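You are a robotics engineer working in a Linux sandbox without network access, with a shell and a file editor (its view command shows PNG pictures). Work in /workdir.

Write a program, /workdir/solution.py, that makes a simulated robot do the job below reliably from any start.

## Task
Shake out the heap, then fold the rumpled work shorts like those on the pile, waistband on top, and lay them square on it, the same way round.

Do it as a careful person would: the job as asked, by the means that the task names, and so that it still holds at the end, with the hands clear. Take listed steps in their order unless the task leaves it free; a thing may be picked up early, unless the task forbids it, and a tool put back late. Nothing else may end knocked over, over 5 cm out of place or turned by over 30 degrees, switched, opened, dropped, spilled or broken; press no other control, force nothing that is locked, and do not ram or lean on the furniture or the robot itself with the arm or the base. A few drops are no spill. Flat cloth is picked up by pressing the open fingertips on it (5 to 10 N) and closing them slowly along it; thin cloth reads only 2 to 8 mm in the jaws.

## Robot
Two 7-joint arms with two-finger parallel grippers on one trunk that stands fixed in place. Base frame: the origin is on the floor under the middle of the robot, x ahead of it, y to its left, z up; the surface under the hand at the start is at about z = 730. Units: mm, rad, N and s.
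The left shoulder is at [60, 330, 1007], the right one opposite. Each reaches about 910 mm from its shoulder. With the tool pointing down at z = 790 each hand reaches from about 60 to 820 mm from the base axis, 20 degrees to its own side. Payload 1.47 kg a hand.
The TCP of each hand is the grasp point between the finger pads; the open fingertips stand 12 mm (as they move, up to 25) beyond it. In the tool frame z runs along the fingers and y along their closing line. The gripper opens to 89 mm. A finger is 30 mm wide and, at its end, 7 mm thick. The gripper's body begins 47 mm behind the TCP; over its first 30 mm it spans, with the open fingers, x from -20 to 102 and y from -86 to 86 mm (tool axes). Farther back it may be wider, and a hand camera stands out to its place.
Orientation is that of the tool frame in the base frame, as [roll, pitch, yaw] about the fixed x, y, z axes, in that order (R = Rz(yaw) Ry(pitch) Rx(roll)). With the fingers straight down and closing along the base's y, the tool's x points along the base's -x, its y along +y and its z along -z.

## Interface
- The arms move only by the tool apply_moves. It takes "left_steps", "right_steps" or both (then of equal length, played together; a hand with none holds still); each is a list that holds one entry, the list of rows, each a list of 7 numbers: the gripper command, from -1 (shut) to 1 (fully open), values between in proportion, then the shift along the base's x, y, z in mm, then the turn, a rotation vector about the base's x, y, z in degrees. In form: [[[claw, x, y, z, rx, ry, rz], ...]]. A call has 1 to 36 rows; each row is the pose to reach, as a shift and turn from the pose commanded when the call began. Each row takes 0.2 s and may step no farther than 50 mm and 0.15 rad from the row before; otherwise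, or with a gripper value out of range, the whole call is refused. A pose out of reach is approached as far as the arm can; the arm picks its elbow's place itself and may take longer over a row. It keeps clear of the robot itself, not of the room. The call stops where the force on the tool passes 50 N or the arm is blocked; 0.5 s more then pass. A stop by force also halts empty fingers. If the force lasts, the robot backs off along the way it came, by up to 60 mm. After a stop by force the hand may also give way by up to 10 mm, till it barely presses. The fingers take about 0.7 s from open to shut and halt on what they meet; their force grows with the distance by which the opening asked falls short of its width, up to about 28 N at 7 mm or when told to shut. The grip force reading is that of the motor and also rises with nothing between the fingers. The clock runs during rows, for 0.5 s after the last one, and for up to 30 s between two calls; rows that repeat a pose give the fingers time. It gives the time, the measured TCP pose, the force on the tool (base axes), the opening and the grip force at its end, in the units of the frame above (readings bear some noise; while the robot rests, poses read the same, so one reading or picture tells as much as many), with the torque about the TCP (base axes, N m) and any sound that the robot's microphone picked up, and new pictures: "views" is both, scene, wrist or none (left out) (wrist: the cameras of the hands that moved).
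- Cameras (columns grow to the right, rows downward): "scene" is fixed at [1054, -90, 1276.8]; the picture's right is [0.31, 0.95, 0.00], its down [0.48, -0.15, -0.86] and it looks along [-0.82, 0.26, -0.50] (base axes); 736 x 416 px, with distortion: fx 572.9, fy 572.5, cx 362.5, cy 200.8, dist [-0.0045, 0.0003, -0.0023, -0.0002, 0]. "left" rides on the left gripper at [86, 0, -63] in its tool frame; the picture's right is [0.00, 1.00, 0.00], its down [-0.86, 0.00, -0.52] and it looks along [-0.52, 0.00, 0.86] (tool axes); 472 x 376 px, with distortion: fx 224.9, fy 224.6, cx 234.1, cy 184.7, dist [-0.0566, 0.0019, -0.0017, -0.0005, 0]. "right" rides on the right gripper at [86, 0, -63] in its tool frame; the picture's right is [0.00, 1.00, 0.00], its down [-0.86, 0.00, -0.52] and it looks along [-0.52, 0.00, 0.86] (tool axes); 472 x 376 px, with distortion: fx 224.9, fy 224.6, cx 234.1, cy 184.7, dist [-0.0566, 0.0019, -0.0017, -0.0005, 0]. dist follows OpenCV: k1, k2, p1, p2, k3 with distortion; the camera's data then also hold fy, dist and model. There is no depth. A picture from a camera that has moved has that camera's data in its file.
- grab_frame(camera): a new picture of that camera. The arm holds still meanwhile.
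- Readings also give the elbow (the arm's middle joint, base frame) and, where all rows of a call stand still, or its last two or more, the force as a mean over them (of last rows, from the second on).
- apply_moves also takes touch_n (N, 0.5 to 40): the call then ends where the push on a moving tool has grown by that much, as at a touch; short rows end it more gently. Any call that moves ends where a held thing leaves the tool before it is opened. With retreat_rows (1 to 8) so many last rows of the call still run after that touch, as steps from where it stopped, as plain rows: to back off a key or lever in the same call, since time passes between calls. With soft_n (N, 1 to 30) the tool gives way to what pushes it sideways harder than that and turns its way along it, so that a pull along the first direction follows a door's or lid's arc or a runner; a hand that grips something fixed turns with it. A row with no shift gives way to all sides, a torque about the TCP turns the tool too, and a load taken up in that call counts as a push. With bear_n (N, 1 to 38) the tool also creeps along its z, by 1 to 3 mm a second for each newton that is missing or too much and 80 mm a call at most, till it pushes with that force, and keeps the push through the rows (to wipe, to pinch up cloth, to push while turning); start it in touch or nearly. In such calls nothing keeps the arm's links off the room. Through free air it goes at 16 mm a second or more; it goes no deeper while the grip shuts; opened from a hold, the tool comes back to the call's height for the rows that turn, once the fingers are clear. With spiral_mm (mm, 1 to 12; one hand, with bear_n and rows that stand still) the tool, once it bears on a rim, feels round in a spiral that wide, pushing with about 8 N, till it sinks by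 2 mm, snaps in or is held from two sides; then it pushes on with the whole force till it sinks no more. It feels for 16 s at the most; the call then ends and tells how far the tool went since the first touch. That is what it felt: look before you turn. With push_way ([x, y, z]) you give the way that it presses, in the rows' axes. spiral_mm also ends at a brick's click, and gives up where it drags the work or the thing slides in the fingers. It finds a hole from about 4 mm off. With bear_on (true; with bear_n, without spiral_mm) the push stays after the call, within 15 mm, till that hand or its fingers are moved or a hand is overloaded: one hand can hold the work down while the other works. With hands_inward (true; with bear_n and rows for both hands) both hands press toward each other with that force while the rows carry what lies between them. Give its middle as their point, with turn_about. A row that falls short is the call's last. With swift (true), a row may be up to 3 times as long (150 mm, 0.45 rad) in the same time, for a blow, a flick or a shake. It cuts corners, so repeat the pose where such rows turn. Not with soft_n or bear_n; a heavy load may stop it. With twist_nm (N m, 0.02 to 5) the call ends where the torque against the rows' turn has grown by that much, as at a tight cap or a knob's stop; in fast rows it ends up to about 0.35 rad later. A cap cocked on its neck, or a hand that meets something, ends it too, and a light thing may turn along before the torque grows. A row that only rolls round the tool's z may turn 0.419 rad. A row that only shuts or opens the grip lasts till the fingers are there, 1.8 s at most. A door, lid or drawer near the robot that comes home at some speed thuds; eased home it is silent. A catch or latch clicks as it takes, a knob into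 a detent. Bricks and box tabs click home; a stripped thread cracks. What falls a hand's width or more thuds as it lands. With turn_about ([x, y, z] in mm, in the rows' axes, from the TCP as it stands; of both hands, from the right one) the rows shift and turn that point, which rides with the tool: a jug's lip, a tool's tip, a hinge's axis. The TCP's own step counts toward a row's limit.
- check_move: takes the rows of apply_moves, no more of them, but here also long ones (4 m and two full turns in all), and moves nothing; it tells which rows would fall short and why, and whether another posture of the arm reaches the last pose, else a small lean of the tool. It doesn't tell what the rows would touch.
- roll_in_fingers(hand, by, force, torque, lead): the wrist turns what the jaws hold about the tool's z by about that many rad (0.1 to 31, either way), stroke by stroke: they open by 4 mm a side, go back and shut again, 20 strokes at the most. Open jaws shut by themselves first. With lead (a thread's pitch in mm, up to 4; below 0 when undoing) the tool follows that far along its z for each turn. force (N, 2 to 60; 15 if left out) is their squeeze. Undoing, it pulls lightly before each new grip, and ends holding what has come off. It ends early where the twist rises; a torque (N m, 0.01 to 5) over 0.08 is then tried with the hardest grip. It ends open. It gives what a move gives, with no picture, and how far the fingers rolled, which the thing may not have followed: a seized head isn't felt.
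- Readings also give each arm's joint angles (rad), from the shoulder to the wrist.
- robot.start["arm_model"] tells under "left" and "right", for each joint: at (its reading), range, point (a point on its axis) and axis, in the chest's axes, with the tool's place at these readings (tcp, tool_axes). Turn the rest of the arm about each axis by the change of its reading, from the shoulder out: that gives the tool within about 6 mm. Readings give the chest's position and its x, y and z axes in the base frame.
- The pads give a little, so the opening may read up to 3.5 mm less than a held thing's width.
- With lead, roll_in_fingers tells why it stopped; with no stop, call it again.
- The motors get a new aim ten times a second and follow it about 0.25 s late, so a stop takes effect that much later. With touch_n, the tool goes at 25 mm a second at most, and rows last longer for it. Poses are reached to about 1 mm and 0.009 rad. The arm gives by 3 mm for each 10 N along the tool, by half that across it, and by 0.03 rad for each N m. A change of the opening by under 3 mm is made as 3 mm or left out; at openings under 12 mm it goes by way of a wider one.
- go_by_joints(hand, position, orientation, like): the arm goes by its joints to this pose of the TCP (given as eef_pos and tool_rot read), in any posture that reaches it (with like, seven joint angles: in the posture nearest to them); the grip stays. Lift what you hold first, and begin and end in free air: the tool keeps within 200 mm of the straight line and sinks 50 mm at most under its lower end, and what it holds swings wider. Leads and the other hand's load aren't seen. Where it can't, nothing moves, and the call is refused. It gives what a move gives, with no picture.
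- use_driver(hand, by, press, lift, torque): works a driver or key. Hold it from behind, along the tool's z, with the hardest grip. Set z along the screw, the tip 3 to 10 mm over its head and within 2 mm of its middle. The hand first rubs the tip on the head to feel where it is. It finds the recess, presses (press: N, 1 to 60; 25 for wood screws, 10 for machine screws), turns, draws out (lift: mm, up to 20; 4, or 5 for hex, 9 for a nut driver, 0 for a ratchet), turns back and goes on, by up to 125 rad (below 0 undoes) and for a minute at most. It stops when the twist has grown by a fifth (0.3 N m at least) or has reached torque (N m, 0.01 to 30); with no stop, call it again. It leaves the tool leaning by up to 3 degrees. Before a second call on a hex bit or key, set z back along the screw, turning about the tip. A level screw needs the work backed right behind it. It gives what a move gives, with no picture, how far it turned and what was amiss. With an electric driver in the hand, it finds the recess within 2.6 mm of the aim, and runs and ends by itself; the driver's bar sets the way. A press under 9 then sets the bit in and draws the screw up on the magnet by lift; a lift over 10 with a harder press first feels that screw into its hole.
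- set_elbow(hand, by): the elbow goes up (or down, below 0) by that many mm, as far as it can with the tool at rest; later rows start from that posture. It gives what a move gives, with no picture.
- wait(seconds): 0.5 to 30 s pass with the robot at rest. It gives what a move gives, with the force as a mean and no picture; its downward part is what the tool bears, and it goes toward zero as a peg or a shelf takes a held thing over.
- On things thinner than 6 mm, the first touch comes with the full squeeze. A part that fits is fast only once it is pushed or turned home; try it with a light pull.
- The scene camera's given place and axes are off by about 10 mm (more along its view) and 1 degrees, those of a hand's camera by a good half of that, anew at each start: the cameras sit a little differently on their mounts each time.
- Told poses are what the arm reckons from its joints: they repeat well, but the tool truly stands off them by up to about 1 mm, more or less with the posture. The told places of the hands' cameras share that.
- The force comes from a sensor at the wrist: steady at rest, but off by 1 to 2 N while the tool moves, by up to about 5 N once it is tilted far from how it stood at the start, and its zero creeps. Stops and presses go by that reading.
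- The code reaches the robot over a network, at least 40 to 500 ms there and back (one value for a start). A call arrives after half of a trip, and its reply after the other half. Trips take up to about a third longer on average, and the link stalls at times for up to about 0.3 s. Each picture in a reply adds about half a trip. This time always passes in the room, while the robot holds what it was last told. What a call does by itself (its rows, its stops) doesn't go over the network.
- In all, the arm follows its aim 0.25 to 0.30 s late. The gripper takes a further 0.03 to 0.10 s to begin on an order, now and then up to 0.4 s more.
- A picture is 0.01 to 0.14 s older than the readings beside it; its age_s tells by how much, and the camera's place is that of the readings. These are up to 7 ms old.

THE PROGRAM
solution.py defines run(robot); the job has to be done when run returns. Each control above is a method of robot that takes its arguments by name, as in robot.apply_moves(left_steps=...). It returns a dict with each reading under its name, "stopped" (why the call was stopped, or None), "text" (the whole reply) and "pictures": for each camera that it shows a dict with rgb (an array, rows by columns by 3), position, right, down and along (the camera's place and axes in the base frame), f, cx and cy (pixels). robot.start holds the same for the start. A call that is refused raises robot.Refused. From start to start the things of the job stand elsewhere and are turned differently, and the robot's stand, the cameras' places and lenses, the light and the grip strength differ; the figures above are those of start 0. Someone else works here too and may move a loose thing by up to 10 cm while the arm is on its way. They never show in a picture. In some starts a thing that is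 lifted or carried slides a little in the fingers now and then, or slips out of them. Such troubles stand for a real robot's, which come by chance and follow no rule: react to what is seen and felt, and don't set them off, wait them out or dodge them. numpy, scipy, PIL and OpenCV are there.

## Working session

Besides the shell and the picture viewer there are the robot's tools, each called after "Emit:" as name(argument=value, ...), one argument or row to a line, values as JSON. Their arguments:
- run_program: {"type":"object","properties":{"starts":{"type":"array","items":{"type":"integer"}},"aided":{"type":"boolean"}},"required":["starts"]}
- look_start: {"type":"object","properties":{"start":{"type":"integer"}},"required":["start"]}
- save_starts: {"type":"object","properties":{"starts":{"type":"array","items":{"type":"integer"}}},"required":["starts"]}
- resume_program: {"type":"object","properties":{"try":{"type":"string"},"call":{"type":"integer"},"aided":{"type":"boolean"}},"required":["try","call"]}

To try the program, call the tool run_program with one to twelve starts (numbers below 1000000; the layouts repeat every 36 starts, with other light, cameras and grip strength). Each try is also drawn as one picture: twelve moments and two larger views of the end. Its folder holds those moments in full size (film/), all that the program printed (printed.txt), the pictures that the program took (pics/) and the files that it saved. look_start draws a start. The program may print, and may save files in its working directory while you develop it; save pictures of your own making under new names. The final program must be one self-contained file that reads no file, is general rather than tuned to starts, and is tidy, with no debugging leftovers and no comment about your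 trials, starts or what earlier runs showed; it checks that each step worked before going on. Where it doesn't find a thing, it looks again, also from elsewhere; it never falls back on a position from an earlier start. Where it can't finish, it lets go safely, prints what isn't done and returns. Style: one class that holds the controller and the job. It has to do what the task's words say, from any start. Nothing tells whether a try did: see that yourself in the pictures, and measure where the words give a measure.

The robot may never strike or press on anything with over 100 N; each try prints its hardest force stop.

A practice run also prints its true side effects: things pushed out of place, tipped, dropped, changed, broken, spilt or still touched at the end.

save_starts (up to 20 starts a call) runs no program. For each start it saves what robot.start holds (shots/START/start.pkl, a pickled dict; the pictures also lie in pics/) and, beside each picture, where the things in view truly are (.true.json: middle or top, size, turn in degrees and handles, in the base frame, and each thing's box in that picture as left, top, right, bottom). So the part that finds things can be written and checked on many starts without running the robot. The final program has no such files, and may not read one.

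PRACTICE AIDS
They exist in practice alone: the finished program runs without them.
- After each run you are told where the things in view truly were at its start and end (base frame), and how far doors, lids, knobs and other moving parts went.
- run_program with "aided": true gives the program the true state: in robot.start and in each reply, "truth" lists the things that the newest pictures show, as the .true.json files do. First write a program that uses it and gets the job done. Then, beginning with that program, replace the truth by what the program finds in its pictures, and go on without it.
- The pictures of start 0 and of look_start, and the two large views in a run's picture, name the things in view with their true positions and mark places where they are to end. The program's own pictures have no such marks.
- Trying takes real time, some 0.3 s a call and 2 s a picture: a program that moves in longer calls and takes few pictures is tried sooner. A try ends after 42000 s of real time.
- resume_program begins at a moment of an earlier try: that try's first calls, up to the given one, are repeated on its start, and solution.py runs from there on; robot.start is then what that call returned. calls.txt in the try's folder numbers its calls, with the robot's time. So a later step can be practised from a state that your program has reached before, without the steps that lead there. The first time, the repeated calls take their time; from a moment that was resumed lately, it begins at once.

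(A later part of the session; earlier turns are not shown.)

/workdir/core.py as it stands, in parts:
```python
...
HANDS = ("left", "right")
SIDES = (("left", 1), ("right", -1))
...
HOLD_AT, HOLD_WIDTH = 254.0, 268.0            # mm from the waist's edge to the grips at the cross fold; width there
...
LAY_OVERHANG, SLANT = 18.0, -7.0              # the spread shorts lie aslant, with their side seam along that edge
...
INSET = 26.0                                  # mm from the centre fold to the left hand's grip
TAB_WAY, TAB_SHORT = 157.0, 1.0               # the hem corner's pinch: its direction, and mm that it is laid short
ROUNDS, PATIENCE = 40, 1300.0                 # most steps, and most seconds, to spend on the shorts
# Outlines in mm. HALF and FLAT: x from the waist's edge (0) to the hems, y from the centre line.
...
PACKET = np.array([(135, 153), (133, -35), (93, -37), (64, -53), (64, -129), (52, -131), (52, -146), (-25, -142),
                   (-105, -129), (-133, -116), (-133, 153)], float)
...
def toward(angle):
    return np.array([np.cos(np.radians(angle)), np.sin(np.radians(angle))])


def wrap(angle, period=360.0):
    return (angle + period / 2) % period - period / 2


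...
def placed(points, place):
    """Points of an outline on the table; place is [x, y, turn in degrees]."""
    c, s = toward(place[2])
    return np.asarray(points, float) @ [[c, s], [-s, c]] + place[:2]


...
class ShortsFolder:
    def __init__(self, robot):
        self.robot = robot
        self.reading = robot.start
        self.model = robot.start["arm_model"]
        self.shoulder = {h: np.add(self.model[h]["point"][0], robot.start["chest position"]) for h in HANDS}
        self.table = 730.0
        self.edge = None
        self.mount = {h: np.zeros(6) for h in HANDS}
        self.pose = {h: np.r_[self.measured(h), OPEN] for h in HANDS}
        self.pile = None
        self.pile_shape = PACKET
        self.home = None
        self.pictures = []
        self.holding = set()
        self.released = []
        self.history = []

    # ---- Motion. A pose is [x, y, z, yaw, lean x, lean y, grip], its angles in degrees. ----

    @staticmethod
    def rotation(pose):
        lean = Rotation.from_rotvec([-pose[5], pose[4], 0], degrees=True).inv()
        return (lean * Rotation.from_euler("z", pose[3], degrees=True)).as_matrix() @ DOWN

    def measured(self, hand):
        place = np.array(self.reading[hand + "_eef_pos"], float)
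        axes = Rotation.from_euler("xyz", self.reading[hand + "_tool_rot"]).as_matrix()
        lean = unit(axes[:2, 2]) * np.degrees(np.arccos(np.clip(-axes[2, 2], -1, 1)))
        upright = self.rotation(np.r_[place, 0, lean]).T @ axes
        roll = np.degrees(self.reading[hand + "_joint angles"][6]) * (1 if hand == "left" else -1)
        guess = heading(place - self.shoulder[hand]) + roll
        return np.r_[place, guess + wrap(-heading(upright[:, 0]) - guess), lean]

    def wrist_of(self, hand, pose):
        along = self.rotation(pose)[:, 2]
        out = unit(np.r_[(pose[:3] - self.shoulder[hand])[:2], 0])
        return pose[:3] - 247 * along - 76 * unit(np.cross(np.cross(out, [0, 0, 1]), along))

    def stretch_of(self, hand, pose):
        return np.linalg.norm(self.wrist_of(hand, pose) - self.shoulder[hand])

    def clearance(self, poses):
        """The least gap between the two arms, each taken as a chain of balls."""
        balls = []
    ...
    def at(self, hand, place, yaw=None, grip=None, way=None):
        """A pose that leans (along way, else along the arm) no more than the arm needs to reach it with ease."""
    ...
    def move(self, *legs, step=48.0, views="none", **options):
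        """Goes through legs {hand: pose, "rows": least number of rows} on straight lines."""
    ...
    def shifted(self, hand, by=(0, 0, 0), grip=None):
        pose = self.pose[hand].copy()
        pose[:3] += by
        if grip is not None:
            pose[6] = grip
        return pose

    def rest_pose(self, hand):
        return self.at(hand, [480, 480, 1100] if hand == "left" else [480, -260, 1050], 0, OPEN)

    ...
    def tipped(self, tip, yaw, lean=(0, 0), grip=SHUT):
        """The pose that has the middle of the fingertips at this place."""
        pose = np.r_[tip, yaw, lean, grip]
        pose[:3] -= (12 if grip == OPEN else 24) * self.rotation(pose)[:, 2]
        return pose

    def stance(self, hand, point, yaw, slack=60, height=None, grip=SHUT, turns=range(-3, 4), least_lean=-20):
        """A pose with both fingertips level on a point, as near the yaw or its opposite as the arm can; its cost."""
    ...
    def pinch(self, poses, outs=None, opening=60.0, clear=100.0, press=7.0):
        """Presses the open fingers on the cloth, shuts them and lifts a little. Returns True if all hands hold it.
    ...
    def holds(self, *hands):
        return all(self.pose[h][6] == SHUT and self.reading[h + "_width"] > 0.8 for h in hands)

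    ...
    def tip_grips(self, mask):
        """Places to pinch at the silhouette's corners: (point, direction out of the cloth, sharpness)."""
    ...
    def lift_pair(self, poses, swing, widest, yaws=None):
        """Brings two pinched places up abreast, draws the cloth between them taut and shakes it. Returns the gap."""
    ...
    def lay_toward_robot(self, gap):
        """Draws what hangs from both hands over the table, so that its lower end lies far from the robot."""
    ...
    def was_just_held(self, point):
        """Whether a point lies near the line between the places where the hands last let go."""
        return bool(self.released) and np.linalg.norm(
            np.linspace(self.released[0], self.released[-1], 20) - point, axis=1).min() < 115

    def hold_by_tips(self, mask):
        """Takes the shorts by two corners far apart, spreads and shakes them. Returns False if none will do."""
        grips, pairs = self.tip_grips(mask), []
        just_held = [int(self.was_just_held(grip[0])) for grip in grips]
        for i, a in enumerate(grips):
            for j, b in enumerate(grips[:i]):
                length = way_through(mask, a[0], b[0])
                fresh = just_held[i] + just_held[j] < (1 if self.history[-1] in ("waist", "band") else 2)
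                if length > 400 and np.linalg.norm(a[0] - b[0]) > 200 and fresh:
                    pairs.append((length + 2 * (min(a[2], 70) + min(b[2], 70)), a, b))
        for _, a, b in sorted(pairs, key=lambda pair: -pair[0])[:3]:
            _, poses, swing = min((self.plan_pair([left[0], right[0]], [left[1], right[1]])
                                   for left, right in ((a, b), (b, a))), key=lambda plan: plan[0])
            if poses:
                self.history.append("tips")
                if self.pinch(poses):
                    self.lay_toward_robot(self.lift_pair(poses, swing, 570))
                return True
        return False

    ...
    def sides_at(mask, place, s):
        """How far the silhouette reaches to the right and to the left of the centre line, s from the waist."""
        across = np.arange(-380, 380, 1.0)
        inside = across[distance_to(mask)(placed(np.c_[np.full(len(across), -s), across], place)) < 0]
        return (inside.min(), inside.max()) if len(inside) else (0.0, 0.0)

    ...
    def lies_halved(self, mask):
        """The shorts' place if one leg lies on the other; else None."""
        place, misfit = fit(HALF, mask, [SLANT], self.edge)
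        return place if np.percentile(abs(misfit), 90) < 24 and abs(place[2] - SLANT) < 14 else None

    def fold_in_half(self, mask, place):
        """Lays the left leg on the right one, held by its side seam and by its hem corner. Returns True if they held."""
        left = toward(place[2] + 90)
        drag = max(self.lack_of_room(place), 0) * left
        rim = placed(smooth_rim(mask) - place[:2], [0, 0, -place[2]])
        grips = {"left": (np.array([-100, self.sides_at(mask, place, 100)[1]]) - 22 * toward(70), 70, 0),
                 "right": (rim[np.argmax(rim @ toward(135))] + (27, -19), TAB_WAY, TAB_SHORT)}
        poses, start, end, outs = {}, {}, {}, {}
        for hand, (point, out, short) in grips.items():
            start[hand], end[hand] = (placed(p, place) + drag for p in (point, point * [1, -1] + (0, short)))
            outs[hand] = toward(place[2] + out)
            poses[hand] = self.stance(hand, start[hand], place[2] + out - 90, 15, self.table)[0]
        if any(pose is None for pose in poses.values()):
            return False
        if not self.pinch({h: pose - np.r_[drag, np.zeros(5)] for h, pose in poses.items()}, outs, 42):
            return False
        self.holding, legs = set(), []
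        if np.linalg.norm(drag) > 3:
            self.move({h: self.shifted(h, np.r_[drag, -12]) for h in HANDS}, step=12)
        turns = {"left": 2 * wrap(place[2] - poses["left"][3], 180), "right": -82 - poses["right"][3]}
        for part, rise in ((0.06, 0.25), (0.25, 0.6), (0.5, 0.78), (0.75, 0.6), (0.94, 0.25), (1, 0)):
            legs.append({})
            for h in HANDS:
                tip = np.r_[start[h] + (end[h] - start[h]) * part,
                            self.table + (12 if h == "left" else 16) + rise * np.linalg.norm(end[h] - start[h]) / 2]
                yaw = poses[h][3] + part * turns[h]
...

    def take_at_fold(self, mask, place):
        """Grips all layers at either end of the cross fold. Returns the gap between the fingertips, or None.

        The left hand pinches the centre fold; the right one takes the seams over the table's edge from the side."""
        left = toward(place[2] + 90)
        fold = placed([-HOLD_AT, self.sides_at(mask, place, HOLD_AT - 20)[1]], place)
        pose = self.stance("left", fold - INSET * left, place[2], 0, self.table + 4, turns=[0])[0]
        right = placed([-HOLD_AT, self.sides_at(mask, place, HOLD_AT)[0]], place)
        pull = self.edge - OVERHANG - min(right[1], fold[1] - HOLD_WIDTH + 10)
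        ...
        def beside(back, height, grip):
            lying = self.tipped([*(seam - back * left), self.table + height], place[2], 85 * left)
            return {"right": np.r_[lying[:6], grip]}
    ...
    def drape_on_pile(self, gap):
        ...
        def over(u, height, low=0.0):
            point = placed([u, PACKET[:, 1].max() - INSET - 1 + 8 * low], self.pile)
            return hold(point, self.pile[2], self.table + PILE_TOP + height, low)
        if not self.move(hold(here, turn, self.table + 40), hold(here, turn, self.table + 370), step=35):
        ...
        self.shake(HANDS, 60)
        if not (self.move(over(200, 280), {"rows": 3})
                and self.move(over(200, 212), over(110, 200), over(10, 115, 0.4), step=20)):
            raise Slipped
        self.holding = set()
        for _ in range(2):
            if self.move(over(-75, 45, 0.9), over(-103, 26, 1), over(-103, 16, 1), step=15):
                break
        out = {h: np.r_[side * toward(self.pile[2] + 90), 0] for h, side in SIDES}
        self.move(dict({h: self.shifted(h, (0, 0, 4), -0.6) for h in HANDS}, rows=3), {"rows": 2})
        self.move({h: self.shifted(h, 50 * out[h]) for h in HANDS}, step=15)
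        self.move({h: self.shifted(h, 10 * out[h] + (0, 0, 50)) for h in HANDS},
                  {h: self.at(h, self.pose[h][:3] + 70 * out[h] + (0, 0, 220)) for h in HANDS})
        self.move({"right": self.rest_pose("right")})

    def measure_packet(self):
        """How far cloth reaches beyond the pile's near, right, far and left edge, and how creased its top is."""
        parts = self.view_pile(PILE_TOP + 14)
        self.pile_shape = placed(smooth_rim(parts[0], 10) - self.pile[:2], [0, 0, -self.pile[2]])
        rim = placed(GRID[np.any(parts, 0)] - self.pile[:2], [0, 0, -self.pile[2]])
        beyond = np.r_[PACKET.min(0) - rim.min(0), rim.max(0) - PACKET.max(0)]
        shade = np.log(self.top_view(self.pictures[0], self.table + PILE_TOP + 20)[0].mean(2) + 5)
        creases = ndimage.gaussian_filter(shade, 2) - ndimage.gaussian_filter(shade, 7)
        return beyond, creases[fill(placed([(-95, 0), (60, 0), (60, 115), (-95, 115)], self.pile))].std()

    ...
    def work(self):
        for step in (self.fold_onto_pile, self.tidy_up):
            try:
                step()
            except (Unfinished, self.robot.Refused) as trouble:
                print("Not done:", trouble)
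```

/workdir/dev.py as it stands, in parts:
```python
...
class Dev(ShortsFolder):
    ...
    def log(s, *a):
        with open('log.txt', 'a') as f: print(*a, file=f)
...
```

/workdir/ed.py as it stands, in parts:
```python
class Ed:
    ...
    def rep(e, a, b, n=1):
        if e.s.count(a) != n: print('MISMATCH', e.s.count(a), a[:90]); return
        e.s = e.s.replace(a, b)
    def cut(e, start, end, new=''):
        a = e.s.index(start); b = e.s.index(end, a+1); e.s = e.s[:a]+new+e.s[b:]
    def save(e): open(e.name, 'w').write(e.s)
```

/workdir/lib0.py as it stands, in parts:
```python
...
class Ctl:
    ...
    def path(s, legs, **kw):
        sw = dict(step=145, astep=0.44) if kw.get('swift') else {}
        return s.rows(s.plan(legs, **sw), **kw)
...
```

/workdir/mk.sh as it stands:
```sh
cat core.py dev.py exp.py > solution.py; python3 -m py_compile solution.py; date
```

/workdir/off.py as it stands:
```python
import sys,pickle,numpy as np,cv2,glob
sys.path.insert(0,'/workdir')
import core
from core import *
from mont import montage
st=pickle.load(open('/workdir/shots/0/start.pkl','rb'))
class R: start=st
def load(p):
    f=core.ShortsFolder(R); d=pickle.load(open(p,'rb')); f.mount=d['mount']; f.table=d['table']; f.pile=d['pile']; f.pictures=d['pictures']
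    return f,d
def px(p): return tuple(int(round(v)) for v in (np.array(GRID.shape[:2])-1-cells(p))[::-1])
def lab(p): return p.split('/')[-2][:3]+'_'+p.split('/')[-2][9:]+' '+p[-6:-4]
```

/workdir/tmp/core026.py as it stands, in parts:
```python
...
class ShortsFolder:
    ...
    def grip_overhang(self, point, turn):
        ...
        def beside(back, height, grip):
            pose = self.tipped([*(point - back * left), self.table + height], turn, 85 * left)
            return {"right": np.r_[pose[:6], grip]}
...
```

View /workdir/start0/pics/000_scene.png

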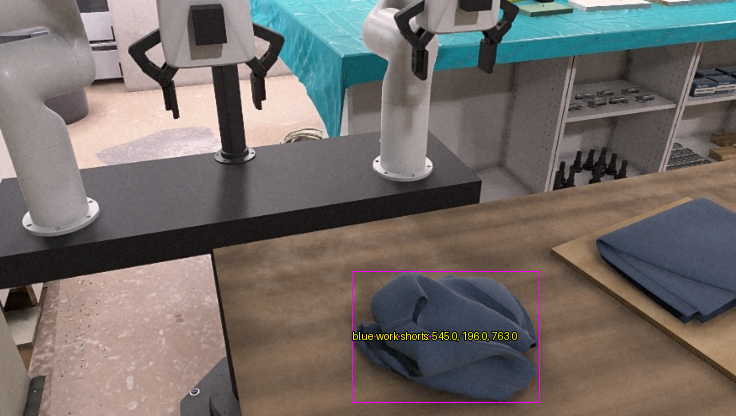

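```bash
cd /workdir; cat > tmp/e30.py <<'EOF'
import sys; sys.path.insert(0,'/workdir')
from ed import Ed
e=Ed('core.py')
e.rep('''TAB_WAY, TAB_SHORT = 157.0, 1.0               # the hem corner's pinch: its direction, and mm that it is laid short
''','''TAB_WAY, TAB_SHORT = 157.0, 4.0               # the hem corner's pinch: its direction, and mm that it is laid short
SLACK = 40.0                                  # mm that the seam between the hands sags by while the leg is turned over
SKEW = 1.2                                    # degrees by which the cross fold is off square, so that the hems show
''')
e.rep('''        self.released = []
        self.history = []
''','''        self.released = []
        self.held_twice = []
        self.history = []
''')
e.rep('''        grips, pairs = self.tip_grips(mask), []
''','''        worn, pairs = self.held_twice if self.history[-1] == "tips" else [], []
        grips = [grip for grip in self.tip_grips(mask) if all(np.linalg.norm(grip[0] - point) > 115 for point in worn)]
''')
e.rep('''                self.history.append("tips")
                if self.pinch(poses):
                    self.lay_toward_robot(self.lift_pair(poses, swing, 570))
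''','''                again = [self.history[-1] == "tips" and self.was_just_held(poses[h][:2]) for h in HANDS]
                self.history.append("tips")
                if self.pinch(poses):
                    self.lay_toward_robot(self.lift_pair(poses, swing, 570))
                self.held_twice = [point for point, twice in zip(self.released, again) if twice]
''')
e.rep('''        return place if np.percentile(abs(misfit), 90) < 24 and abs(place[2] - SLANT) < 14 else None
''','''        covered = self.sides_at(mask, place, HOLD_AT - 20)[1] > -18
        return place if covered and np.percentile(abs(misfit), 90) < 24 and abs(place[2] - SLANT) < 14 else None
''')
e.cut('''        self.holding, legs = set(), []
''','''    def take_at_fold(''','''        self.holding = set()
        if np.linalg.norm(drag) > 3:
            self.move({h: self.shifted(h, np.r_[drag, -12]) for h in HANDS}, step=12)
        turns = {"left": 2 * wrap(place[2] - poses["left"][3], 180), "right": -82 - poses["right"][3]}
        ahead = toward(place[2])

        def arc(part, rise, slack):
            leg = {}
            for h in HANDS:
                tip = np.r_[start[h] + (end[h] - start[h]) * part + (h == "right") * slack * ahead,
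                            self.table + (12 if h == "left" else 16) + rise * np.linalg.norm(end[h] - start[h]) / 2]
                yaw = poses[h][3] + part * turns[h]
                lean = self.at(h, tip + (0, 0, 24), yaw, way=toward(yaw) if h == "left" else left)[4:6]
                leg[h] = self.tipped(tip, yaw, lean)
            return leg
        held = self.move(arc(0.06, 0.25, 0.3 * SLACK), arc(0.25, 0.6, 0.8 * SLACK), arc(0.5, 0.78, SLACK),
                         arc(0.75, 0.6, SLACK), step=40)
        held = self.move(arc(0.94, 0.25, SLACK), step=25) and held
        taut = arc(0.94, 0.25, 0)["right"]
        touched = not self.move({"right": taut}, step=3.5, touch_n=2.5)
        slack = touched * ((self.pose["right"] - taut)[:2] @ ahead + 3)
        held = self.move(arc(1, 0, slack), step=25) and held and self.holds(*HANDS)
        for hand, wipe, rise in (("right", 38 * toward(place[2] - 168), 4), ("left", -42 * left, 8)):
            self.move({hand: self.shifted(hand, grip=-0.1), "rows": 3}, {"rows": 2},
                      {hand: self.shifted(hand, np.r_[wipe, rise], -0.1), "rows": 3},
                      {hand: self.shifted(hand, np.r_[wipe - 15 * left, 60], -0.1)})
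        self.released = []
        return held

''')
e.rep('''        left = toward(place[2] + 90)
        fold = placed([-HOLD_AT, self.sides_at(mask, place, HOLD_AT - 20)[1]], place)
        pose = self.stance("left", fold - INSET * left, place[2], 0, self.table + 4, turns=[0])[0]
''','''        turn = place[2] - SKEW
        left = toward(turn + 90)
        fold = placed([-HOLD_AT, self.sides_at(mask, place, HOLD_AT - 20)[1]], place)
        pose = self.stance("left", fold - INSET * left, turn, 0, self.table + 4, turns=[0])[0]
''')
e.rep("self.table + height], place[2], 85 * left)","self.table + height], turn, 85 * left)")
e.rep('''            point = placed([u, PACKET[:, 1].max() - INSET - 1 + 8 * low], self.pile)
''','''            point = placed([u, PACKET[:, 1].max() - INSET - 7 + 8 * low], self.pile)
''')
e.cut('''        out = {h: np.r_[side * toward(self.pile[2] + 90), 0] for h, side in SIDES}
''','''    def measure_packet(''','''        self.leave_packet()

    def leave_packet(self):
        """Frees one hand after the other from the cross fold, while the other one keeps the packet in place."""
        out = {h: np.r_[side * toward(self.pile[2] + 90), 0] for h, side in SIDES}

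        def draw_out(hand, rise):
            self.move({hand: self.shifted(hand, (0, 0, rise), -0.6), "rows": 3}, {"rows": 2})
            self.move({hand: self.shifted(hand, 50 * out[hand])}, step=15)
        draw_out("left", 4)
        self.move(*({"left": self.shifted("left", way * out["left"] + (0, 0, rise))}
                    for way, rise in ((10, 50), (-85, 50))), {"rows": 1})
        self.move({"left": self.shifted("left", (0, 0, -42))}, step=15)
        self.move({"left": self.shifted("left")}, {"rows": 4}, bear_n=5, bear_on=True)
        draw_out("right", 7)
        self.move({h: self.shifted(h, 10 * out[h] + (0, 0, 50)) for h in HANDS},
                  {h: self.at(h, self.pose[h][:3] + 70 * out[h] + (0, 0, 220)) for h in HANDS})
        self.move({"right": self.rest_pose("right")})

''')
e.save()
EOF
cat ed.py; python3 tmp/e30.py; diff tmp/core029.py core.py | head -150
```

```text
class Ed:
    def __init__(e, name): e.name = name; e.s = open(name).read()
    def rep(e, a, b, n=1):
        if e.s.count(a) != n: print('MISMATCH', e.s.count(a), a[:90]); return
        e.s = e.s.replace(a, b)
    def cut(e, start, end, new=''):
        a = e.s.index(start); b = e.s.index(end, a+1); e.s = e.s[:a]+new+e.s[b:]
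    def save(e): open(e.name, 'w').write(e.s)
23c23,25
< TAB_WAY, TAB_SHORT = 157.0, 1.0               # the hem corner's pinch: its direction, and mm that it is laid short
---
> TAB_WAY, TAB_SHORT = 157.0, 4.0               # the hem corner's pinch: its direction, and mm that it is laid short
> SLACK = 40.0                                  # mm that the seam between the hands sags by while the leg is turned over
> SKEW = 1.2                                    # degrees by which the cross fold is off square, so that the hems show
152a155
>         self.held_twice = []
896c899,900
<         grips, pairs = self.tip_grips(mask), []
---
>         worn, pairs = self.held_twice if self.history[-1] == "tips" else [], []
>         grips = [grip for grip in self.tip_grips(mask) if all(np.linalg.norm(grip[0] - point) > 115 for point in worn)]
907a912
>                 again = [self.history[-1] == "tips" and self.was_just_held(poses[h][:2]) for h in HANDS]
910a916
>                 self.held_twice = [point for point, twice in zip(self.released, again) if twice]
953c959,960
<         return place if np.percentile(abs(misfit), 90) < 24 and abs(place[2] - SLANT) < 14 else None
---
>         covered = self.sides_at(mask, place, HOLD_AT - 20)[1] > -18
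>         return place if covered and np.percentile(abs(misfit), 90) < 24 and abs(place[2] - SLANT) < 14 else None
971c978
<         self.holding, legs = set(), []
---
>         self.holding = set()
975,976c982,985
<         for part, rise in ((0.06, 0.25), (0.25, 0.6), (0.5, 0.78), (0.75, 0.6), (0.94, 0.25), (1, 0)):
<             legs.append({})
---
>         ahead = toward(place[2])
> 
>         def arc(part, rise, slack):
>             leg = {}
978c987
<                 tip = np.r_[start[h] + (end[h] - start[h]) * part,
---
>                 tip = np.r_[start[h] + (end[h] - start[h]) * part + (h == "right") * slack * ahead,
982,988c991,1003
<                 legs[-1][h] = self.tipped(tip, yaw, lean)
<         held = self.move(*legs[:4], step=40)
<         held = self.move(*legs[4:], step=25) and held and self.holds(*HANDS)
<         wipes = dict(left=-42 * left, right=30 * toward(place[2] - 155))
<         self.move(dict({h: self.shifted(h, grip=-0.1) for h in HANDS}, rows=3), {"rows": 2},
<                   dict({h: self.shifted(h, np.r_[wipes[h], 4], -0.1) for h in HANDS}, rows=3),
<                   {h: self.shifted(h, np.r_[wipes[h] - 15 * left, 60], -0.1) for h in HANDS})
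---
>                 leg[h] = self.tipped(tip, yaw, lean)
>             return leg
>         held = self.move(arc(0.06, 0.25, 0.3 * SLACK), arc(0.25, 0.6, 0.8 * SLACK), arc(0.5, 0.78, SLACK),
>                          arc(0.75, 0.6, SLACK), step=40)
>         held = self.move(arc(0.94, 0.25, SLACK), step=25) and held
>         taut = arc(0.94, 0.25, 0)["right"]
>         touched = not self.move({"right": taut}, step=3.5, touch_n=2.5)
>         slack = touched * ((self.pose["right"] - taut)[:2] @ ahead + 3)
>         held = self.move(arc(1, 0, slack), step=25) and held and self.holds(*HANDS)
>         for hand, wipe, rise in (("right", 38 * toward(place[2] - 168), 4), ("left", -42 * left, 8)):
>             self.move({hand: self.shifted(hand, grip=-0.1), "rows": 3}, {"rows": 2},
>                       {hand: self.shifted(hand, np.r_[wipe, rise], -0.1), "rows": 3},
>                       {hand: self.shifted(hand, np.r_[wipe - 15 * left, 60], -0.1)})
996c1011,1012
<         left = toward(place[2] + 90)
---
>         turn = place[2] - SKEW
>         left = toward(turn + 90)
998c1014
<         pose = self.stance("left", fold - INSET * left, place[2], 0, self.table + 4, turns=[0])[0]
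---
>         pose = self.stance("left", fold - INSET * left, turn, 0, self.table + 4, turns=[0])[0]
1007c1023
<             lying = self.tipped([*(seam - back * left), self.table + height], place[2], 85 * left)
---
>             lying = self.tipped([*(seam - back * left), self.table + height], turn, 85 * left)
1043c1059
<             point = placed([u, PACKET[:, 1].max() - INSET - 1 + 8 * low], self.pile)
---
>             point = placed([u, PACKET[:, 1].max() - INSET - 7 + 8 * low], self.pile)
1054a1071,1074
>         self.leave_packet()
> 
>     def leave_packet(self):
>         """Frees one hand after the other from the cross fold, while the other one keeps the packet in place."""
1056,1057c1076,1085
<         self.move(dict({h: self.shifted(h, (0, 0, 4), -0.6) for h in HANDS}, rows=3), {"rows": 2})
<         self.move({h: self.shifted(h, 50 * out[h]) for h in HANDS}, step=15)
---
> 
>         def draw_out(hand, rise):
>             self.move({hand: self.shifted(hand, (0, 0, rise), -0.6), "rows": 3}, {"rows": 2})
>             self.move({hand: self.shifted(hand, 50 * out[hand])}, step=15)
>         draw_out("left", 4)
>         self.move(*({"left": self.shifted("left", way * out["left"] + (0, 0, rise))}
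>                     for way, rise in ((10, 50), (-85, 50))), {"rows": 1})
>         self.move({"left": self.shifted("left", (0, 0, -42))}, step=15)
>         self.move({"left": self.shifted("left")}, {"rows": 4}, bear_n=5, bear_on=True)
>         draw_out("right", 7)
```

```bash
cd /workdir; cat > exp.py <<'EOF'

STARTS = [41, 44, 45, 49, 56, 57, 61, 65, 80, 85, 92, 93]
def run(robot):
    global SLACK, TAB_SHORT
    n = STARTS.index(int(os.getcwd().split('start')[-1])) if 'dry' not in os.getcwd() else 0
    SLACK = (50, 30)[n % 2]
    TAB_SHORT = (4, 4, -6)[n % 3]
    s = Dev(robot)
    s.limit = 335
    s.redo_limit = 0
    s.log('== variant', SLACK, TAB_SHORT)
    s.work()
    print(' '.join(s.history), '| real', round(time.time()-s.robot.t0))
EOF
sh mk.sh; cat tmp/dry.py; python3 tmp/dry.py 028_start48 028_start61 2>&1 | tail -20; cp core.py tmp/core030.py
```

```text
"""dry run of solution.py on a kinematic fake robot with recorded survey pictures"""
import sys, os, pickle, glob, random, numpy as np
from scipy.spatial.transform import Rotation as Rot
sys.path.insert(0, '/workdir'); os.makedirs('/tmp/dry_start1', exist_ok=True); os.chdir('/tmp/dry_start1')
import solution as S
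st = pickle.load(open('/workdir/shots/0/start.pkl', 'rb'))
class Fake:
    class Refused(Exception): pass
    start = st
    def __init__(s, slip): s.r = dict(st, stopped=None, text=''); s.slip = slip; s.n = 0
    def apply_moves(s, views='none', **kw):
        r = dict(s.r, stopped=None, text=''); s.n += 1
        for h in S.HANDS:
            if h+'_steps' not in kw: continue
            rows = np.array(kw[h+'_steps'][0]); k = 3 if kw.get('swift') else 1
            assert 1 <= len(rows) <= 36 and abs(rows[:, 0]).max() <= 1
            d = np.linalg.norm(np.diff(np.vstack([[0, 0, 0], rows[:, 1:4]]), axis=0), axis=1).max()
            R = Rot.from_rotvec(np.vstack([[0, 0, 0], rows[:, 4:]]), degrees=True); a = (R[1:]*R[:-1].inv()).magnitude().max()
            assert d <= 50*k and a <= .15*k, (d, a)
            r[h+'_eef_pos'] = list(np.array(r[h+'_eef_pos'])+rows[-1, 1:4])
            r[h+'_tool_rot'] = list((R[-1]*Rot.from_euler('xyz', r[h+'_tool_rot'])).as_euler('xyz'))
            was = r[h+'_width']; r[h+'_width'] = 4. if rows[-1, 0] == -1 else (rows[-1, 0]+1)*44.5
            if was == 4 and r[h+'_width'] == 4 and random.random() < s.slip: r[h+'_width'] = 0.; r['stopped'] = 'x'; r['text'] = 'stopped in row 1 (%s hand): the held thing left the tool' % h
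            elif was == 0 and r[h+'_width'] == 4: r[h+'_width'] = 0.
            q = list(r[h+'_joint angles']); P = np.array(r[h+'_eef_pos']); yaw = s.owner.want[h]
            q[6] = np.radians(yaw-S.heading(P-s.owner.shoulder[h]))*(1 if h == 'left' else -1); q[2] = 0; r[h+'_joint angles'] = q
            if s.owner.stretch_of(h, np.r_[P, yaw, s.owner.lean[h], 0]) > 649: print('FAR', h, P.round(), s.owner.history[-1:])
        r['t'] += .2*len(rows)+.6; r['pictures'] = {h: dict(s.owner.pictures[0]) for h in S.HANDS} if s.owner.pictures else {}
        s.r = r; return r
base = getattr(S, 'Dev', S.ShortsFolder)
class Dry(base):
    limit = 1e9; redo_until = 0; redo_limit = 1e9
    want = {}; lean = {}
    def play(s, rows, **o):
        for h, p in rows[-1].items(): s.want[h] = p[3]; s.lean[h] = p[4:6]
        return super().play(rows, **o)
    def get_bearings(s):
        d = s.data[0]; s.mount = d['mount']; s.pile = d['pile']; s.home = s.pile.copy(); s.edge = -78.; s.pictures = d['pictures']
    def survey(s):
        s.rest(); d = s.data[min(s.i, len(s.data)-1)]; s.i += 1; s.pictures = s.seen = d['pictures']; s.mask = d['mask']; s.polys = []; return d['mask']
    def find_pile(s): pass
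    def view_pile(s, height): return [S.fill(S.placed(S.PACKET, s.pile))]
    def save(s, tag=''): pass
for seed, (run, slip, redo) in enumerate([(sys.argv[1], 0, 0), (sys.argv[1], 0, 1e9), (sys.argv[1], .08, 0), (sys.argv[2], .03, 0)]):
    random.seed(seed); S.ROUNDS = 11
    f = Fake(slip); s = Dry(f); f.owner = s; s.i = 0; s.redo_until = redo
    s.data = [d for d in (pickle.load(open(p, 'rb')) for p in sorted(glob.glob('/workdir/runs/%s/top_*.pkl' % run))) if d['tag'] != 'final' and (d['tag'] != 'patted' or d['mask'] is not None)]
    for d in s.data:
        if d['mask'] is None:
            s.mount = d['mount']; s.pile = d['pile']; d['mask'] = s.blobs(s.cloth_map(d['pictures'], 736))[0]
    s.data.insert(1, s.data[1])
    s.work(); print(s.history, f.n, round(f.r['t']))
['begun', 'one', 'tips', 'tips', 'band', 'tips', 'waist', 'halved', 'take'] 158 338
Not done: the shorts could not be folded neatly
['begun', 'one', 'tips', 'tips', 'band', 'tips', 'waist', 'halved', 'take', 'one', 'tips', 'tips'] 207 440
Not done: the shorts could not be folded neatly
['begun', 'one', 'tips', 'tips', 'missed', 'band', 'missed', 'band', 'waist', 'halved', 'take', 'missed', 'one'] 170 353
Not done: the shorts could not be folded neatly
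['begun', 'one', 'tips', 'tips', 'band', 'waist', 'one', 'tips', 'tips', 'tips', 'tips', 'one'] 173 358
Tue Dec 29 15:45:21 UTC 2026
```

```bash
cd /workdir; sed -i 's/    s.redo_limit = 0/    s.redo_limit = 0; s.tidy = False/' exp.py; sh mk.sh; python3 -c "import solution"
```

```text
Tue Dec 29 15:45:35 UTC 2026
```

Emit:
run_program(
  starts=[41,44,45,49,56,57,61,65,80,85,92,93],
  aided=true,
)

```text
start 41: the program ran to its end; ended at 407 s after 146 calls; force stops 0; side effects: pile board was pushed out of place; picture: runs/030_start41/film.png
truly, at the start (base frame, mm): blue work shorts middle [545.0, 196.0, 763.0], its own corners (two of the hem, then the upper outer ends) [[596.0, 187.0, 731.0], [591.0, 305.0, 731.0], [482.0, 318.0, 733.0], [456.0, 169.0, 733.0]], the middle of its top edge [528.0, 274.0, 731.0], 18% lying open; folded blue work shorts middle [486.0, 564.0, 766.0], turned -83.0 degrees; folded blue work shorts middle [479.0, 567.0, 750.0], turned -85.0 degrees; clothes board middle [489.0, 570.0, 736.0], turned -84.0 degrees
truly, at the end (base frame, mm): blue work shorts middle [450.0, 439.0, 785.0], its own corners (two of the hem, then the upper outer ends) [[469.0, 258.0, 792.0], [435.0, 273.0, 785.0], [600.0, 393.0, 792.0], [585.0, 367.0, 779.0]], the middle of its top edge [621.0, 542.0, 774.0], 32% lying open; folded blue work shorts middle [457.0, 427.0, 766.0], turned -100.0 degrees; folded blue work shorts middle [454.0, 436.0, 750.0], turned -103.0 degrees; clothes board middle [462.0, 432.0, 736.0], turned -102.0 degrees
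begun one tips waist halved take | real 6628

start 44: the program ran to its end; ended at 377 s after 132 calls; force stops 0; side effects: none; picture: runs/030_start44/film.png
truly, at the start (base frame, mm): blue work shorts middle [545.0, 196.0, 763.0], its own corners (two of the hem, then the upper outer ends) [[596.0, 187.0, 731.0], [591.0, 305.0, 731.0], [482.0, 318.0, 733.0], [456.0, 169.0, 733.0]], the middle of its top edge [528.0, 274.0, 731.0], 18% lying open; folded blue work shorts middle [508.0, 689.0, 766.0], turned -97.0 degrees; folded blue work shorts middle [501.0, 697.0, 750.0], turned -99.0 degrees; clothes board middle [512.0, 694.0, 736.0], turned -98.0 degrees
truly, at the end (base frame, mm): blue work shorts middle [490.0, 190.0, 736.0], its own corners (two of the hem, then the upper outer ends) [[213.0, 2.0, 742.0], [293.0, 484.0, 744.0], [744.0, 315.0, 735.0], [677.0, 44.0, 736.0]], the middle of its top edge [735.0, 139.0, 731.0], 88% lying open
Not done: time
begun one one tips tips band tips band | real 7142

start 45: the program ran to its end; ended at 445 s after 177 calls; force stops 0; side effects: pile board was pushed out of place; picture: runs/030_start45/film.png
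truly, at the start (base frame, mm): blue work shorts middle [533.0, 217.0, 763.0], its own corners (two of the hem, then the upper outer ends) [[511.0, 264.0, 731.0], [502.0, 151.0, 731.0], [501.0, 158.0, 761.0], [476.0, 222.0, 732.0]], the middle of its top edge [554.0, 130.0, 782.0], 20% lying open; folded blue work shorts middle [597.0, 687.0, 766.0], turned -84.0 degrees
truly, at the end (base frame, mm): blue work shorts middle [451.0, 455.0, 784.0], its own corners (two of the hem, then the upper outer ends) [[423.0, 287.0, 775.0], [446.0, 280.0, 779.0], [598.0, 388.0, 757.0], [602.0, 409.0, 785.0]], the middle of its top edge [623.0, 570.0, 780.0], 32% lying open; folded blue work shorts middle [453.0, 429.0, 766.0], turned -101.0 degrees; folded blue work shorts middle [450.0, 439.0, 750.0], turned -103.0 degrees; clothes board middle [458.0, 434.0, 736.0], turned -102.0 degrees
begun one band one tips waist halved take | real 7675

start 49: the program ran to its end; ended at 480 s after 178 calls; force stops 0; side effects: pile board was pushed out of place; picture: runs/030_start49/film.png
truly, at the start (base frame, mm): blue work shorts middle [545.0, 224.0, 763.0], its own corners (two of the hem, then the upper outer ends) [[494.0, 233.0, 731.0], [499.0, 115.0, 731.0], [608.0, 102.0, 733.0], [634.0, 251.0, 733.0]], the middle of its top edge [562.0, 147.0, 731.0], 18% lying open; folded blue work shorts middle [541.0, 641.0, 766.0], turned -97.0 degrees; folded blue work shorts middle [535.0, 648.0, 750.0], turned -99.0 degrees; clothes board middle [546.0, 646.0, 736.0], turned -98.0 degrees
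truly, at the end (base frame, mm): blue work shorts middle [449.0, 451.0, 785.0], its own corners (two of the hem, then the upper outer ends) [[473.0, 291.0, 785.0], [439.0, 357.0, 779.0], [597.0, 394.0, 800.0], [600.0, 398.0, 778.0]], the middle of its top edge [628.0, 550.0, 786.0], 30% lying open; folded blue work shorts middle [453.0, 432.0, 766.0], turned -101.0 degrees; folded blue work shorts middle [450.0, 442.0, 750.0], turned -104.0 degrees; clothes board middle [458.0, 437.0, 736.0], turned -102.0 degrees
Not done: not neat
begun one one tips tips waist halved take | real 8465

start 56: the program ran to its end; ended at 424 s after 151 calls; force stops 0; side effects: pile board was pushed out of place; picture: runs/030_start56/film.png
truly, at the start (base frame, mm): blue work shorts middle [533.0, 217.0, 763.0], its own corners (two of the hem, then the upper outer ends) [[511.0, 264.0, 731.0], [502.0, 151.0, 731.0], [501.0, 158.0, 761.0], [476.0, 222.0, 732.0]], the middle of its top edge [554.0, 130.0, 782.0], 20% lying open
truly, at the end (base frame, mm): blue work shorts middle [453.0, 461.0, 785.0], its own corners (two of the hem, then the upper outer ends) [[462.0, 281.0, 788.0], [449.0, 303.0, 777.0], [591.0, 417.0, 804.0], [599.0, 393.0, 777.0]], the middle of its top edge [625.0, 566.0, 777.0], 32% lying open; folded blue work shorts middle [453.0, 431.0, 766.0], turned -101.0 degrees; folded blue work shorts middle [450.0, 440.0, 750.0], turned -103.0 degrees; clothes board middle [458.0, 436.0, 736.0], turned -102.0 degrees
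Not done: not neat
begun one tips waist halved take | real 7059

start 57: the program ran to its end; ended at 373 s after 143 calls; force stops 0; side effects: pile board was pushed out of place; picture: runs/030_start57/film.png
truly, at the start (base frame, mm): blue work shorts middle [545.0, 196.0, 763.0], its own corners (two of the hem, then the upper outer ends) [[596.0, 187.0, 731.0], [591.0, 305.0, 731.0], [482.0, 318.0, 733.0], [456.0, 169.0, 733.0]], the middle of its top edge [528.0, 274.0, 731.0], 18% lying open; folded blue work shorts middle [495.0, 619.0, 766.0], turned -90.0 degrees; clothes board middle [499.0, 624.0, 736.0], turned -91.0 degrees; folded blue work shorts middle [487.0, 617.0, 750.0], turned -93.0 degrees
truly, at the end (base frame, mm): blue work shorts middle [437.0, 440.0, 783.0], its own corners (two of the hem, then the upper outer ends) [[436.0, 254.0, 785.0], [426.0, 280.0, 775.0], [588.0, 396.0, 795.0], [586.0, 366.0, 780.0]], the middle of its top edge [620.0, 537.0, 775.0], 33% lying open; folded blue work shorts middle [454.0, 428.0, 766.0], turned -101.0 degrees; folded blue work shorts middle [451.0, 437.0, 750.0], turned -103.0 degrees; clothes board middle [459.0, 432.0, 736.0], turned -102.0 degrees
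Not done: not neat
begun one tips waist halved take | real 6134

start 61: the program ran to its end; ended at 384 s after 145 calls; force stops 0; side effects: pile board was pushed out of place; picture: runs/030_start61/film.png
truly, at the start (base frame, mm): blue work shorts middle [533.0, 217.0, 763.0], its own corners (two of the hem, then the upper outer ends) [[511.0, 264.0, 731.0], [502.0, 151.0, 731.0], [501.0, 158.0, 761.0], [476.0, 222.0, 732.0]], the middle of its top edge [554.0, 130.0, 782.0], 20% lying open; folded blue work shorts middle [577.0, 614.0, 766.0], turned -106.0 degrees; clothes board middle [583.0, 618.0, 736.0], turned -107.0 degrees; folded blue work shorts middle [579.0, 626.0, 750.0], turned -109.0 degrees
truly, at the end (base frame, mm): blue work shorts middle [484.0, 245.0, 736.0], its own corners (two of the hem, then the upper outer ends) [[304.0, 501.0, 764.0], [266.0, -54.0, 755.0], [707.0, 77.0, 740.0], [674.0, 444.0, 740.0]], the middle of its top edge [704.0, 265.0, 734.0], 69% lying open
Not done: time
begun one tips band waist one tips tips | real 7106

start 65: the program ran to its end; ended at 374 s after 136 calls; force stops 0; side effects: none; picture: runs/030_start65/film.png
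truly, at the start (base frame, mm): blue work shorts middle [545.0, 196.0, 763.0], its own corners (two of the hem, then the upper outer ends) [[596.0, 187.0, 731.0], [591.0, 305.0, 731.0], [482.0, 318.0, 733.0], [456.0, 169.0, 733.0]], the middle of its top edge [528.0, 274.0, 731.0], 18% lying open; folded blue work shorts middle [466.0, 683.0, 766.0], turned -79.0 degrees; folded blue work shorts middle [460.0, 687.0, 750.0], turned -82.0 degrees; clothes board middle [469.0, 689.0, 736.0], turned -80.0 degrees
truly, at the end (base frame, mm): blue work shorts middle [533.0, 219.0, 738.0], its own corners (two of the hem, then the upper outer ends) [[320.0, 461.0, 731.0], [280.0, -43.0, 736.0], [737.0, 27.0, 738.0], [720.0, 364.0, 736.0]], the middle of its top edge [755.0, 216.0, 732.0], 73% lying open
Not done: time
begun one one band waist tips band tips | real 6903

start 80: the program ran to its end; ended at 511 s after 206 calls; force stops 0; side effects: pile board was pushed out of place; picture: runs/030_start80/film.png
truly, at the start (base frame, mm): blue work shorts middle [545.0, 196.0, 763.0], its own corners (two of the hem, then the upper outer ends) [[596.0, 187.0, 731.0], [591.0, 305.0, 731.0], [482.0, 318.0, 733.0], [456.0, 169.0, 733.0]], the middle of its top edge [528.0, 274.0, 731.0], 18% lying open; folded blue work shorts middle [508.0, 689.0, 766.0], turned -97.0 degrees
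truly, at the end (base frame, mm): blue work shorts middle [462.0, 455.0, 786.0], its own corners (two of the hem, then the upper outer ends) [[483.0, 273.0, 780.0], [452.0, 304.0, 779.0], [607.0, 404.0, 791.0], [612.0, 376.0, 795.0]], the middle of its top edge [628.0, 554.0, 771.0], 31% lying open; folded blue work shorts middle [463.0, 425.0, 766.0], turned -101.0 degrees; folded blue work shorts middle [460.0, 434.0, 750.0], turned -103.0 degrees; clothes board middle [468.0, 429.0, 736.0], turned -102.0 degrees
begun one one tips tips band tips waist halved take | real 9403

start 85: the program ran to its end; ended at 381 s after 154 calls; force stops 0; side effects: pile board was pushed out of place; picture: runs/030_start85/film.png
truly, at the start (base frame, mm): blue work shorts middle [545.0, 224.0, 763.0], its own corners (two of the hem, then the upper outer ends) [[494.0, 233.0, 731.0], [499.0, 115.0, 731.0], [608.0, 102.0, 733.0], [634.0, 251.0, 733.0]], the middle of its top edge [562.0, 147.0, 731.0], 18% lying open; folded blue work shorts middle [541.0, 641.0, 766.0], turned -97.0 degrees; folded blue work shorts middle [535.0, 648.0, 750.0], turned -99.0 degrees; clothes board middle [546.0, 646.0, 736.0], turned -98.0 degrees
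truly, at the end (base frame, mm): blue work shorts middle [445.0, 459.0, 786.0], its own corners (two of the hem, then the upper outer ends) [[459.0, 287.0, 795.0], [427.0, 322.0, 780.0], [589.0, 423.0, 802.0], [586.0, 382.0, 789.0]], the middle of its top edge [621.0, 555.0, 778.0], 32% lying open; folded blue work shorts middle [454.0, 432.0, 766.0], turned -101.0 degrees; folded blue work shorts middle [451.0, 441.0, 750.0], turned -103.0 degrees; clothes board middle [459.0, 436.0, 736.0], turned -102.0 degrees
begun one tips waist halved take | real 6836

start 92: the program ran to its end; ended at 393 s after 149 calls; force stops 0; side effects: pile board was pushed out of place; picture: runs/030_start92/film.png
truly, at the start (base frame, mm): blue work shorts middle [533.0, 217.0, 763.0], its own corners (two of the hem, then the upper outer ends) [[511.0, 264.0, 731.0], [502.0, 151.0, 731.0], [501.0, 158.0, 761.0], [476.0, 222.0, 732.0]], the middle of its top edge [554.0, 130.0, 782.0], 20% lying open; folded blue work shorts middle [582.0, 619.0, 766.0], turned -102.0 degrees; folded blue work shorts middle [580.0, 629.0, 750.0], turned -104.0 degrees; clothes board middle [587.0, 623.0, 736.0], turned -103.0 degrees
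truly, at the end (base frame, mm): blue work shorts middle [446.0, 451.0, 785.0], its own corners (two of the hem, then the upper outer ends) [[446.0, 280.0, 777.0], [434.0, 305.0, 783.0], [589.0, 412.0, 810.0], [586.0, 366.0, 776.0]], the middle of its top edge [632.0, 530.0, 767.0], 33% lying open; folded blue work shorts middle [455.0, 435.0, 766.0], turned -101.0 degrees; folded blue work shorts middle [452.0, 444.0, 750.0], turned -104.0 degrees; clothes board middle [460.0, 439.0, 736.0], turned -102.0 degrees
begun one tips waist halved take | real 6631

start 93: the program ran to its end; ended at 486 s after 183 calls; force stops 0; side effects: pile board was pushed out of place; picture: runs/030_start93/film.png
truly, at the start (base frame, mm): blue work shorts middle [545.0, 196.0, 763.0], its own corners (two of the hem, then the upper outer ends) [[596.0, 187.0, 731.0], [591.0, 305.0, 731.0], [482.0, 318.0, 733.0], [456.0, 169.0, 733.0]], the middle of its top edge [528.0, 274.0, 731.0], 18% lying open; folded blue work shorts middle [495.0, 619.0, 766.0], turned -90.0 degrees; folded blue work shorts middle [487.0, 617.0, 750.0], turned -93.0 degrees; clothes board middle [499.0, 624.0, 736.0], turned -91.0 degrees
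truly, at the end (base frame, mm): blue work shorts middle [452.0, 453.0, 785.0], its own corners (two of the hem, then the upper outer ends) [[455.0, 294.0, 776.0], [477.0, 282.0, 781.0], [585.0, 371.0, 780.0], [601.0, 409.0, 787.0]], the middle of its top edge [613.0, 553.0, 776.0], 31% lying open; folded blue work shorts middle [452.0, 428.0, 766.0], turned -100.0 degrees; folded blue work shorts middle [449.0, 437.0, 750.0], turned -103.0 degrees; clothes board middle [457.0, 433.0, 736.0], turned -102.0 degrees
begun one one tips tips waist halved take | real 8261
```

```bash
cd /workdir; python3 tmp/steps.py 030 2>/dev/null | cut -c1-300; for d in runs/030_start*; do echo $d $(grep -h "== variant" $d/log.txt); grep -h "== final\|== took\|== sides" $d/log.txt | cut -c1-250; done; python3 tmp/neat.py 030 2>/dev/null
```

```text
030_start41 one(- 5.6 o0.18) tips(h,- 2.9/4.5 o0.36) waist(W,w 3.5/4.0 o0.60) FOLD
030_start44 one(- 9.6 o0.18) one(w 6.8 o0.22) tips(h,w 4.0/4.4 o0.43) tips(h,H 4.4/6.8 o0.56) band(W,w 3.2/3.6 o0.67) tips(h,H 4.0/4.4 o0.87) band(W,w 3.6/4.0 o0.75)
030_start45 one(- 6.8 o0.20) band(Wh,wH 4.0/4.0 o0.37) one(- 6.0 o0.59) tips(H,- 8.1/6.8 o0.37) waist(w,W 3.6/4.8 o0.65) FOLD
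030_start49 one(- 7.9 o0.18) one(wW 7.2 o0.19) tips(h,w 6.8/8.4 o0.41) tips(h,H 11.2/3.1 o0.55) waist(W,w 3.6/4.3 o0.72) FOLD
030_start56 one(- 6.8 o0.20) tips(h,- 4.7/6.5 o0.48) waist(W,Hw 2.9/4.0 o0.57) FOLD
030_start57 one(- 8.4 o0.18) tips(h,- 2.4/8.1 o0.42) waist(W,w 3.9/4.5 o0.61) FOLD
030_start61 one(- 6.8 o0.20) tips(h,- 6.5/4.3 o0.42) band(W,w 3.2/6.1 o0.56) waist(W,wH 3.6/4.3 o0.67) one(h 5.0 o0.69) tips(-,h 7.2/3.6 o0.33) tips(H,h 4.3/4.0 o0.58)
030_start65 one(- 10.4 o0.18) one(w 8.8 o0.24) band(-,w 2.4/8.0 o0.41) waist(w,W 5.6/3.6 o0.66) tips(H,h 4.1/9.5 o0.79) band(w,W 4.8/11.2 o0.75) tips(H,h 2.0/4.1 o0.90)
030_start80 one(- 9.1 o0.18) one(w 6.6 o0.22) tips(h,w 5.2/5.2 o0.45) tips(h,H 4.9/3.5 o0.56) band(W,w 3.1/3.1 o0.70) tips(h,H 3.5/3.8 o0.88) waist(W,w 3.5/6.3 o0.76) FOLD
030_start85 one(- 6.4 o0.18) tips(h,- 4.0/5.3 o0.40) waist(W,w 3.5/4.0 o0.67) FOLD
030_start92 one(- 6.4 o0.20) tips(h,- 3.3/4.8 o0.44) waist(W,wH 3.5/4.0 o0.54) FOLD
030_start93 one(- 9.5 o0.18) one(h 3.1 o0.21) tips(-,h 6.4/6.7 o0.36) tips(H,h 3.6/4.8 o0.63) waist(w,W 3.6/3.6 o0.69) FOLD
runs/030_start41 == variant 50 4
== sides (np.float64(-254.0), np.float64(-5.0)) overhangs [35.  9.]
== took 221.82995936542662 10.9 4.0
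== final beyond [ 7. 23. 13. -2.] creases 0.013 top 38.0 corners [[-142, -130, 17], [44, -164, 18], [137, 149, 9], [-104, 141, 8]] own [[44, -164, 18], [8, -156, 11], [145, -6, 18], [136, -34, 5]] neck [136, 144, 0]
runs/030_start44 == variant 30 4
runs/030_start45 == variant 50 -6
== sides (np.float64(-269.0), np.float64(-5.0)) overhangs [13.  7.]
== took 221.80543158275665 4.4 2.9
== final beyond [ 4.  3. 17. 18.] creases 0.02 top 32.0 corners [[-136, -124, 5], [30, -149, 17], [137, 174, 15], [-133, 142, 13]] own [[0, -146, 1], [24, -149, 5], [151, -12, -17], [151, 9, 11]] neck [139, 171, 6]
runs/030_start49 == variant 30 4
== sides (np.float64(-248.0), np.float64(-11.0)) overhangs [35. 34.]
== took 200.473209050452 2.4 6.5
== final beyond [ 6. -2. 20.  5.] creases 0.014 top 44.0 corners [[-110, -132, 6], [157, -20, 18], [143, 155, 3], [-130, 136, 20]] own [[49, -136, 11], [2, -78, 5], [148, -9, 26], [151, -4, 4]] neck [146, 150, 12]
runs/030_start56 == variant 50 4
== sides (np.float64(-273.0), np.float64(-3.0)) overhangs [13. -2.]
== took 209.94346394715683 3.6 3.6
== final beyond [-2.  6. 20. 19.] creases 0.015 top 33.0 corners [[-121, -130, 10], [44, -152, 24], [141, 166, 3], [-125, 152, 13]] own [[38, -146, 14], [21, -127, 3], [137, 13, 30], [150, -9, 3]] neck [141, 166, 3]
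runs/030_start57 == variant 30 -6
== sides (np.float64(-244.0), np.float64(-4.0)) overhangs [44. 23.]
== took 220.4500690099433 6.9 5.1
== final beyond [11. 28. 13. -5.] creases 0.01 top 32.0 corners [[-145, -137, 6], [17, -176, 11], [143, 143, 8], [-141, 139, 1]] own [[17, -176, 11], [2, -153, 1], [138, -7, 21], [142, -37, 6]] neck [141, 138, 1]
runs/030_start61 == variant 50 4
runs/030_start65 == variant 30 4
runs/030_start80 == variant 50 -6
== sides (np.float64(-278.0), np.float64(-1.0)) overhangs [ -3. -14.]
== took 201.0937113333626 4.9 2.8
== final beyond [ 1.  5. 18. 15.] creases 0.015 top 39.0 corners [[-120, -124, 9], [49, -154, 17], [136, 166, 4], [-128, 137, 9]] own [[51, -145, 6], [14, -121, 5], [145, 8, 17], [156, -18, 21]] neck [135, 159, -3]
runs/030_start85 == variant 30 4
== sides (np.float64(-256.0), np.float64(-9.0)) overhangs [21. 19.]
== took 184.77368287827773 4.4 4.0
== final beyond [13.  7. 12. 15.] creases 0.032 top 48.0 corners [[-116, -126, 17], [30, -146, 35], [137, 152, 14], [-134, 149, 7]] own [[33, -143, 21], [-6, -116, 6], [132, 16, 28], [138, -24, 15]] neck [137, 152, 4]
runs/030_start92 == variant 50 4
== sides (np.float64(-276.0), np.float64(-1.0)) overhangs [ 9. -3.]
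== took 215.93259358765175 2.4 3.5
== final beyond [ 7. 16. 19.  3.] creases 0.026 top 36.0 corners [[-126, -140, 13], [157, -46, 12], [157, 135, 1], [-140, 134, 17]] own [[27, -155, 3], [10, -133, 9], [138, 5, 36], [145, -41, 2]] neck [155, 129, -7]
runs/030_start93 == variant 30 -6
== sides (np.float64(-267.0), np.float64(0.0)) overhangs [10. 12.]
== took 207.68509844701336 2.5 3.6
== final beyond [-0.  2. 15.  9.] creases 0.015 top 39.0 corners [[-134, -108, 8], [55, -151, 16], [132, 162, 18], [-125, 139, 7]] own [[28, -133, 2], [52, -140, 7], [140, -31, 6], [149, 9, 13]] neck [132, 153, 2]
9
```

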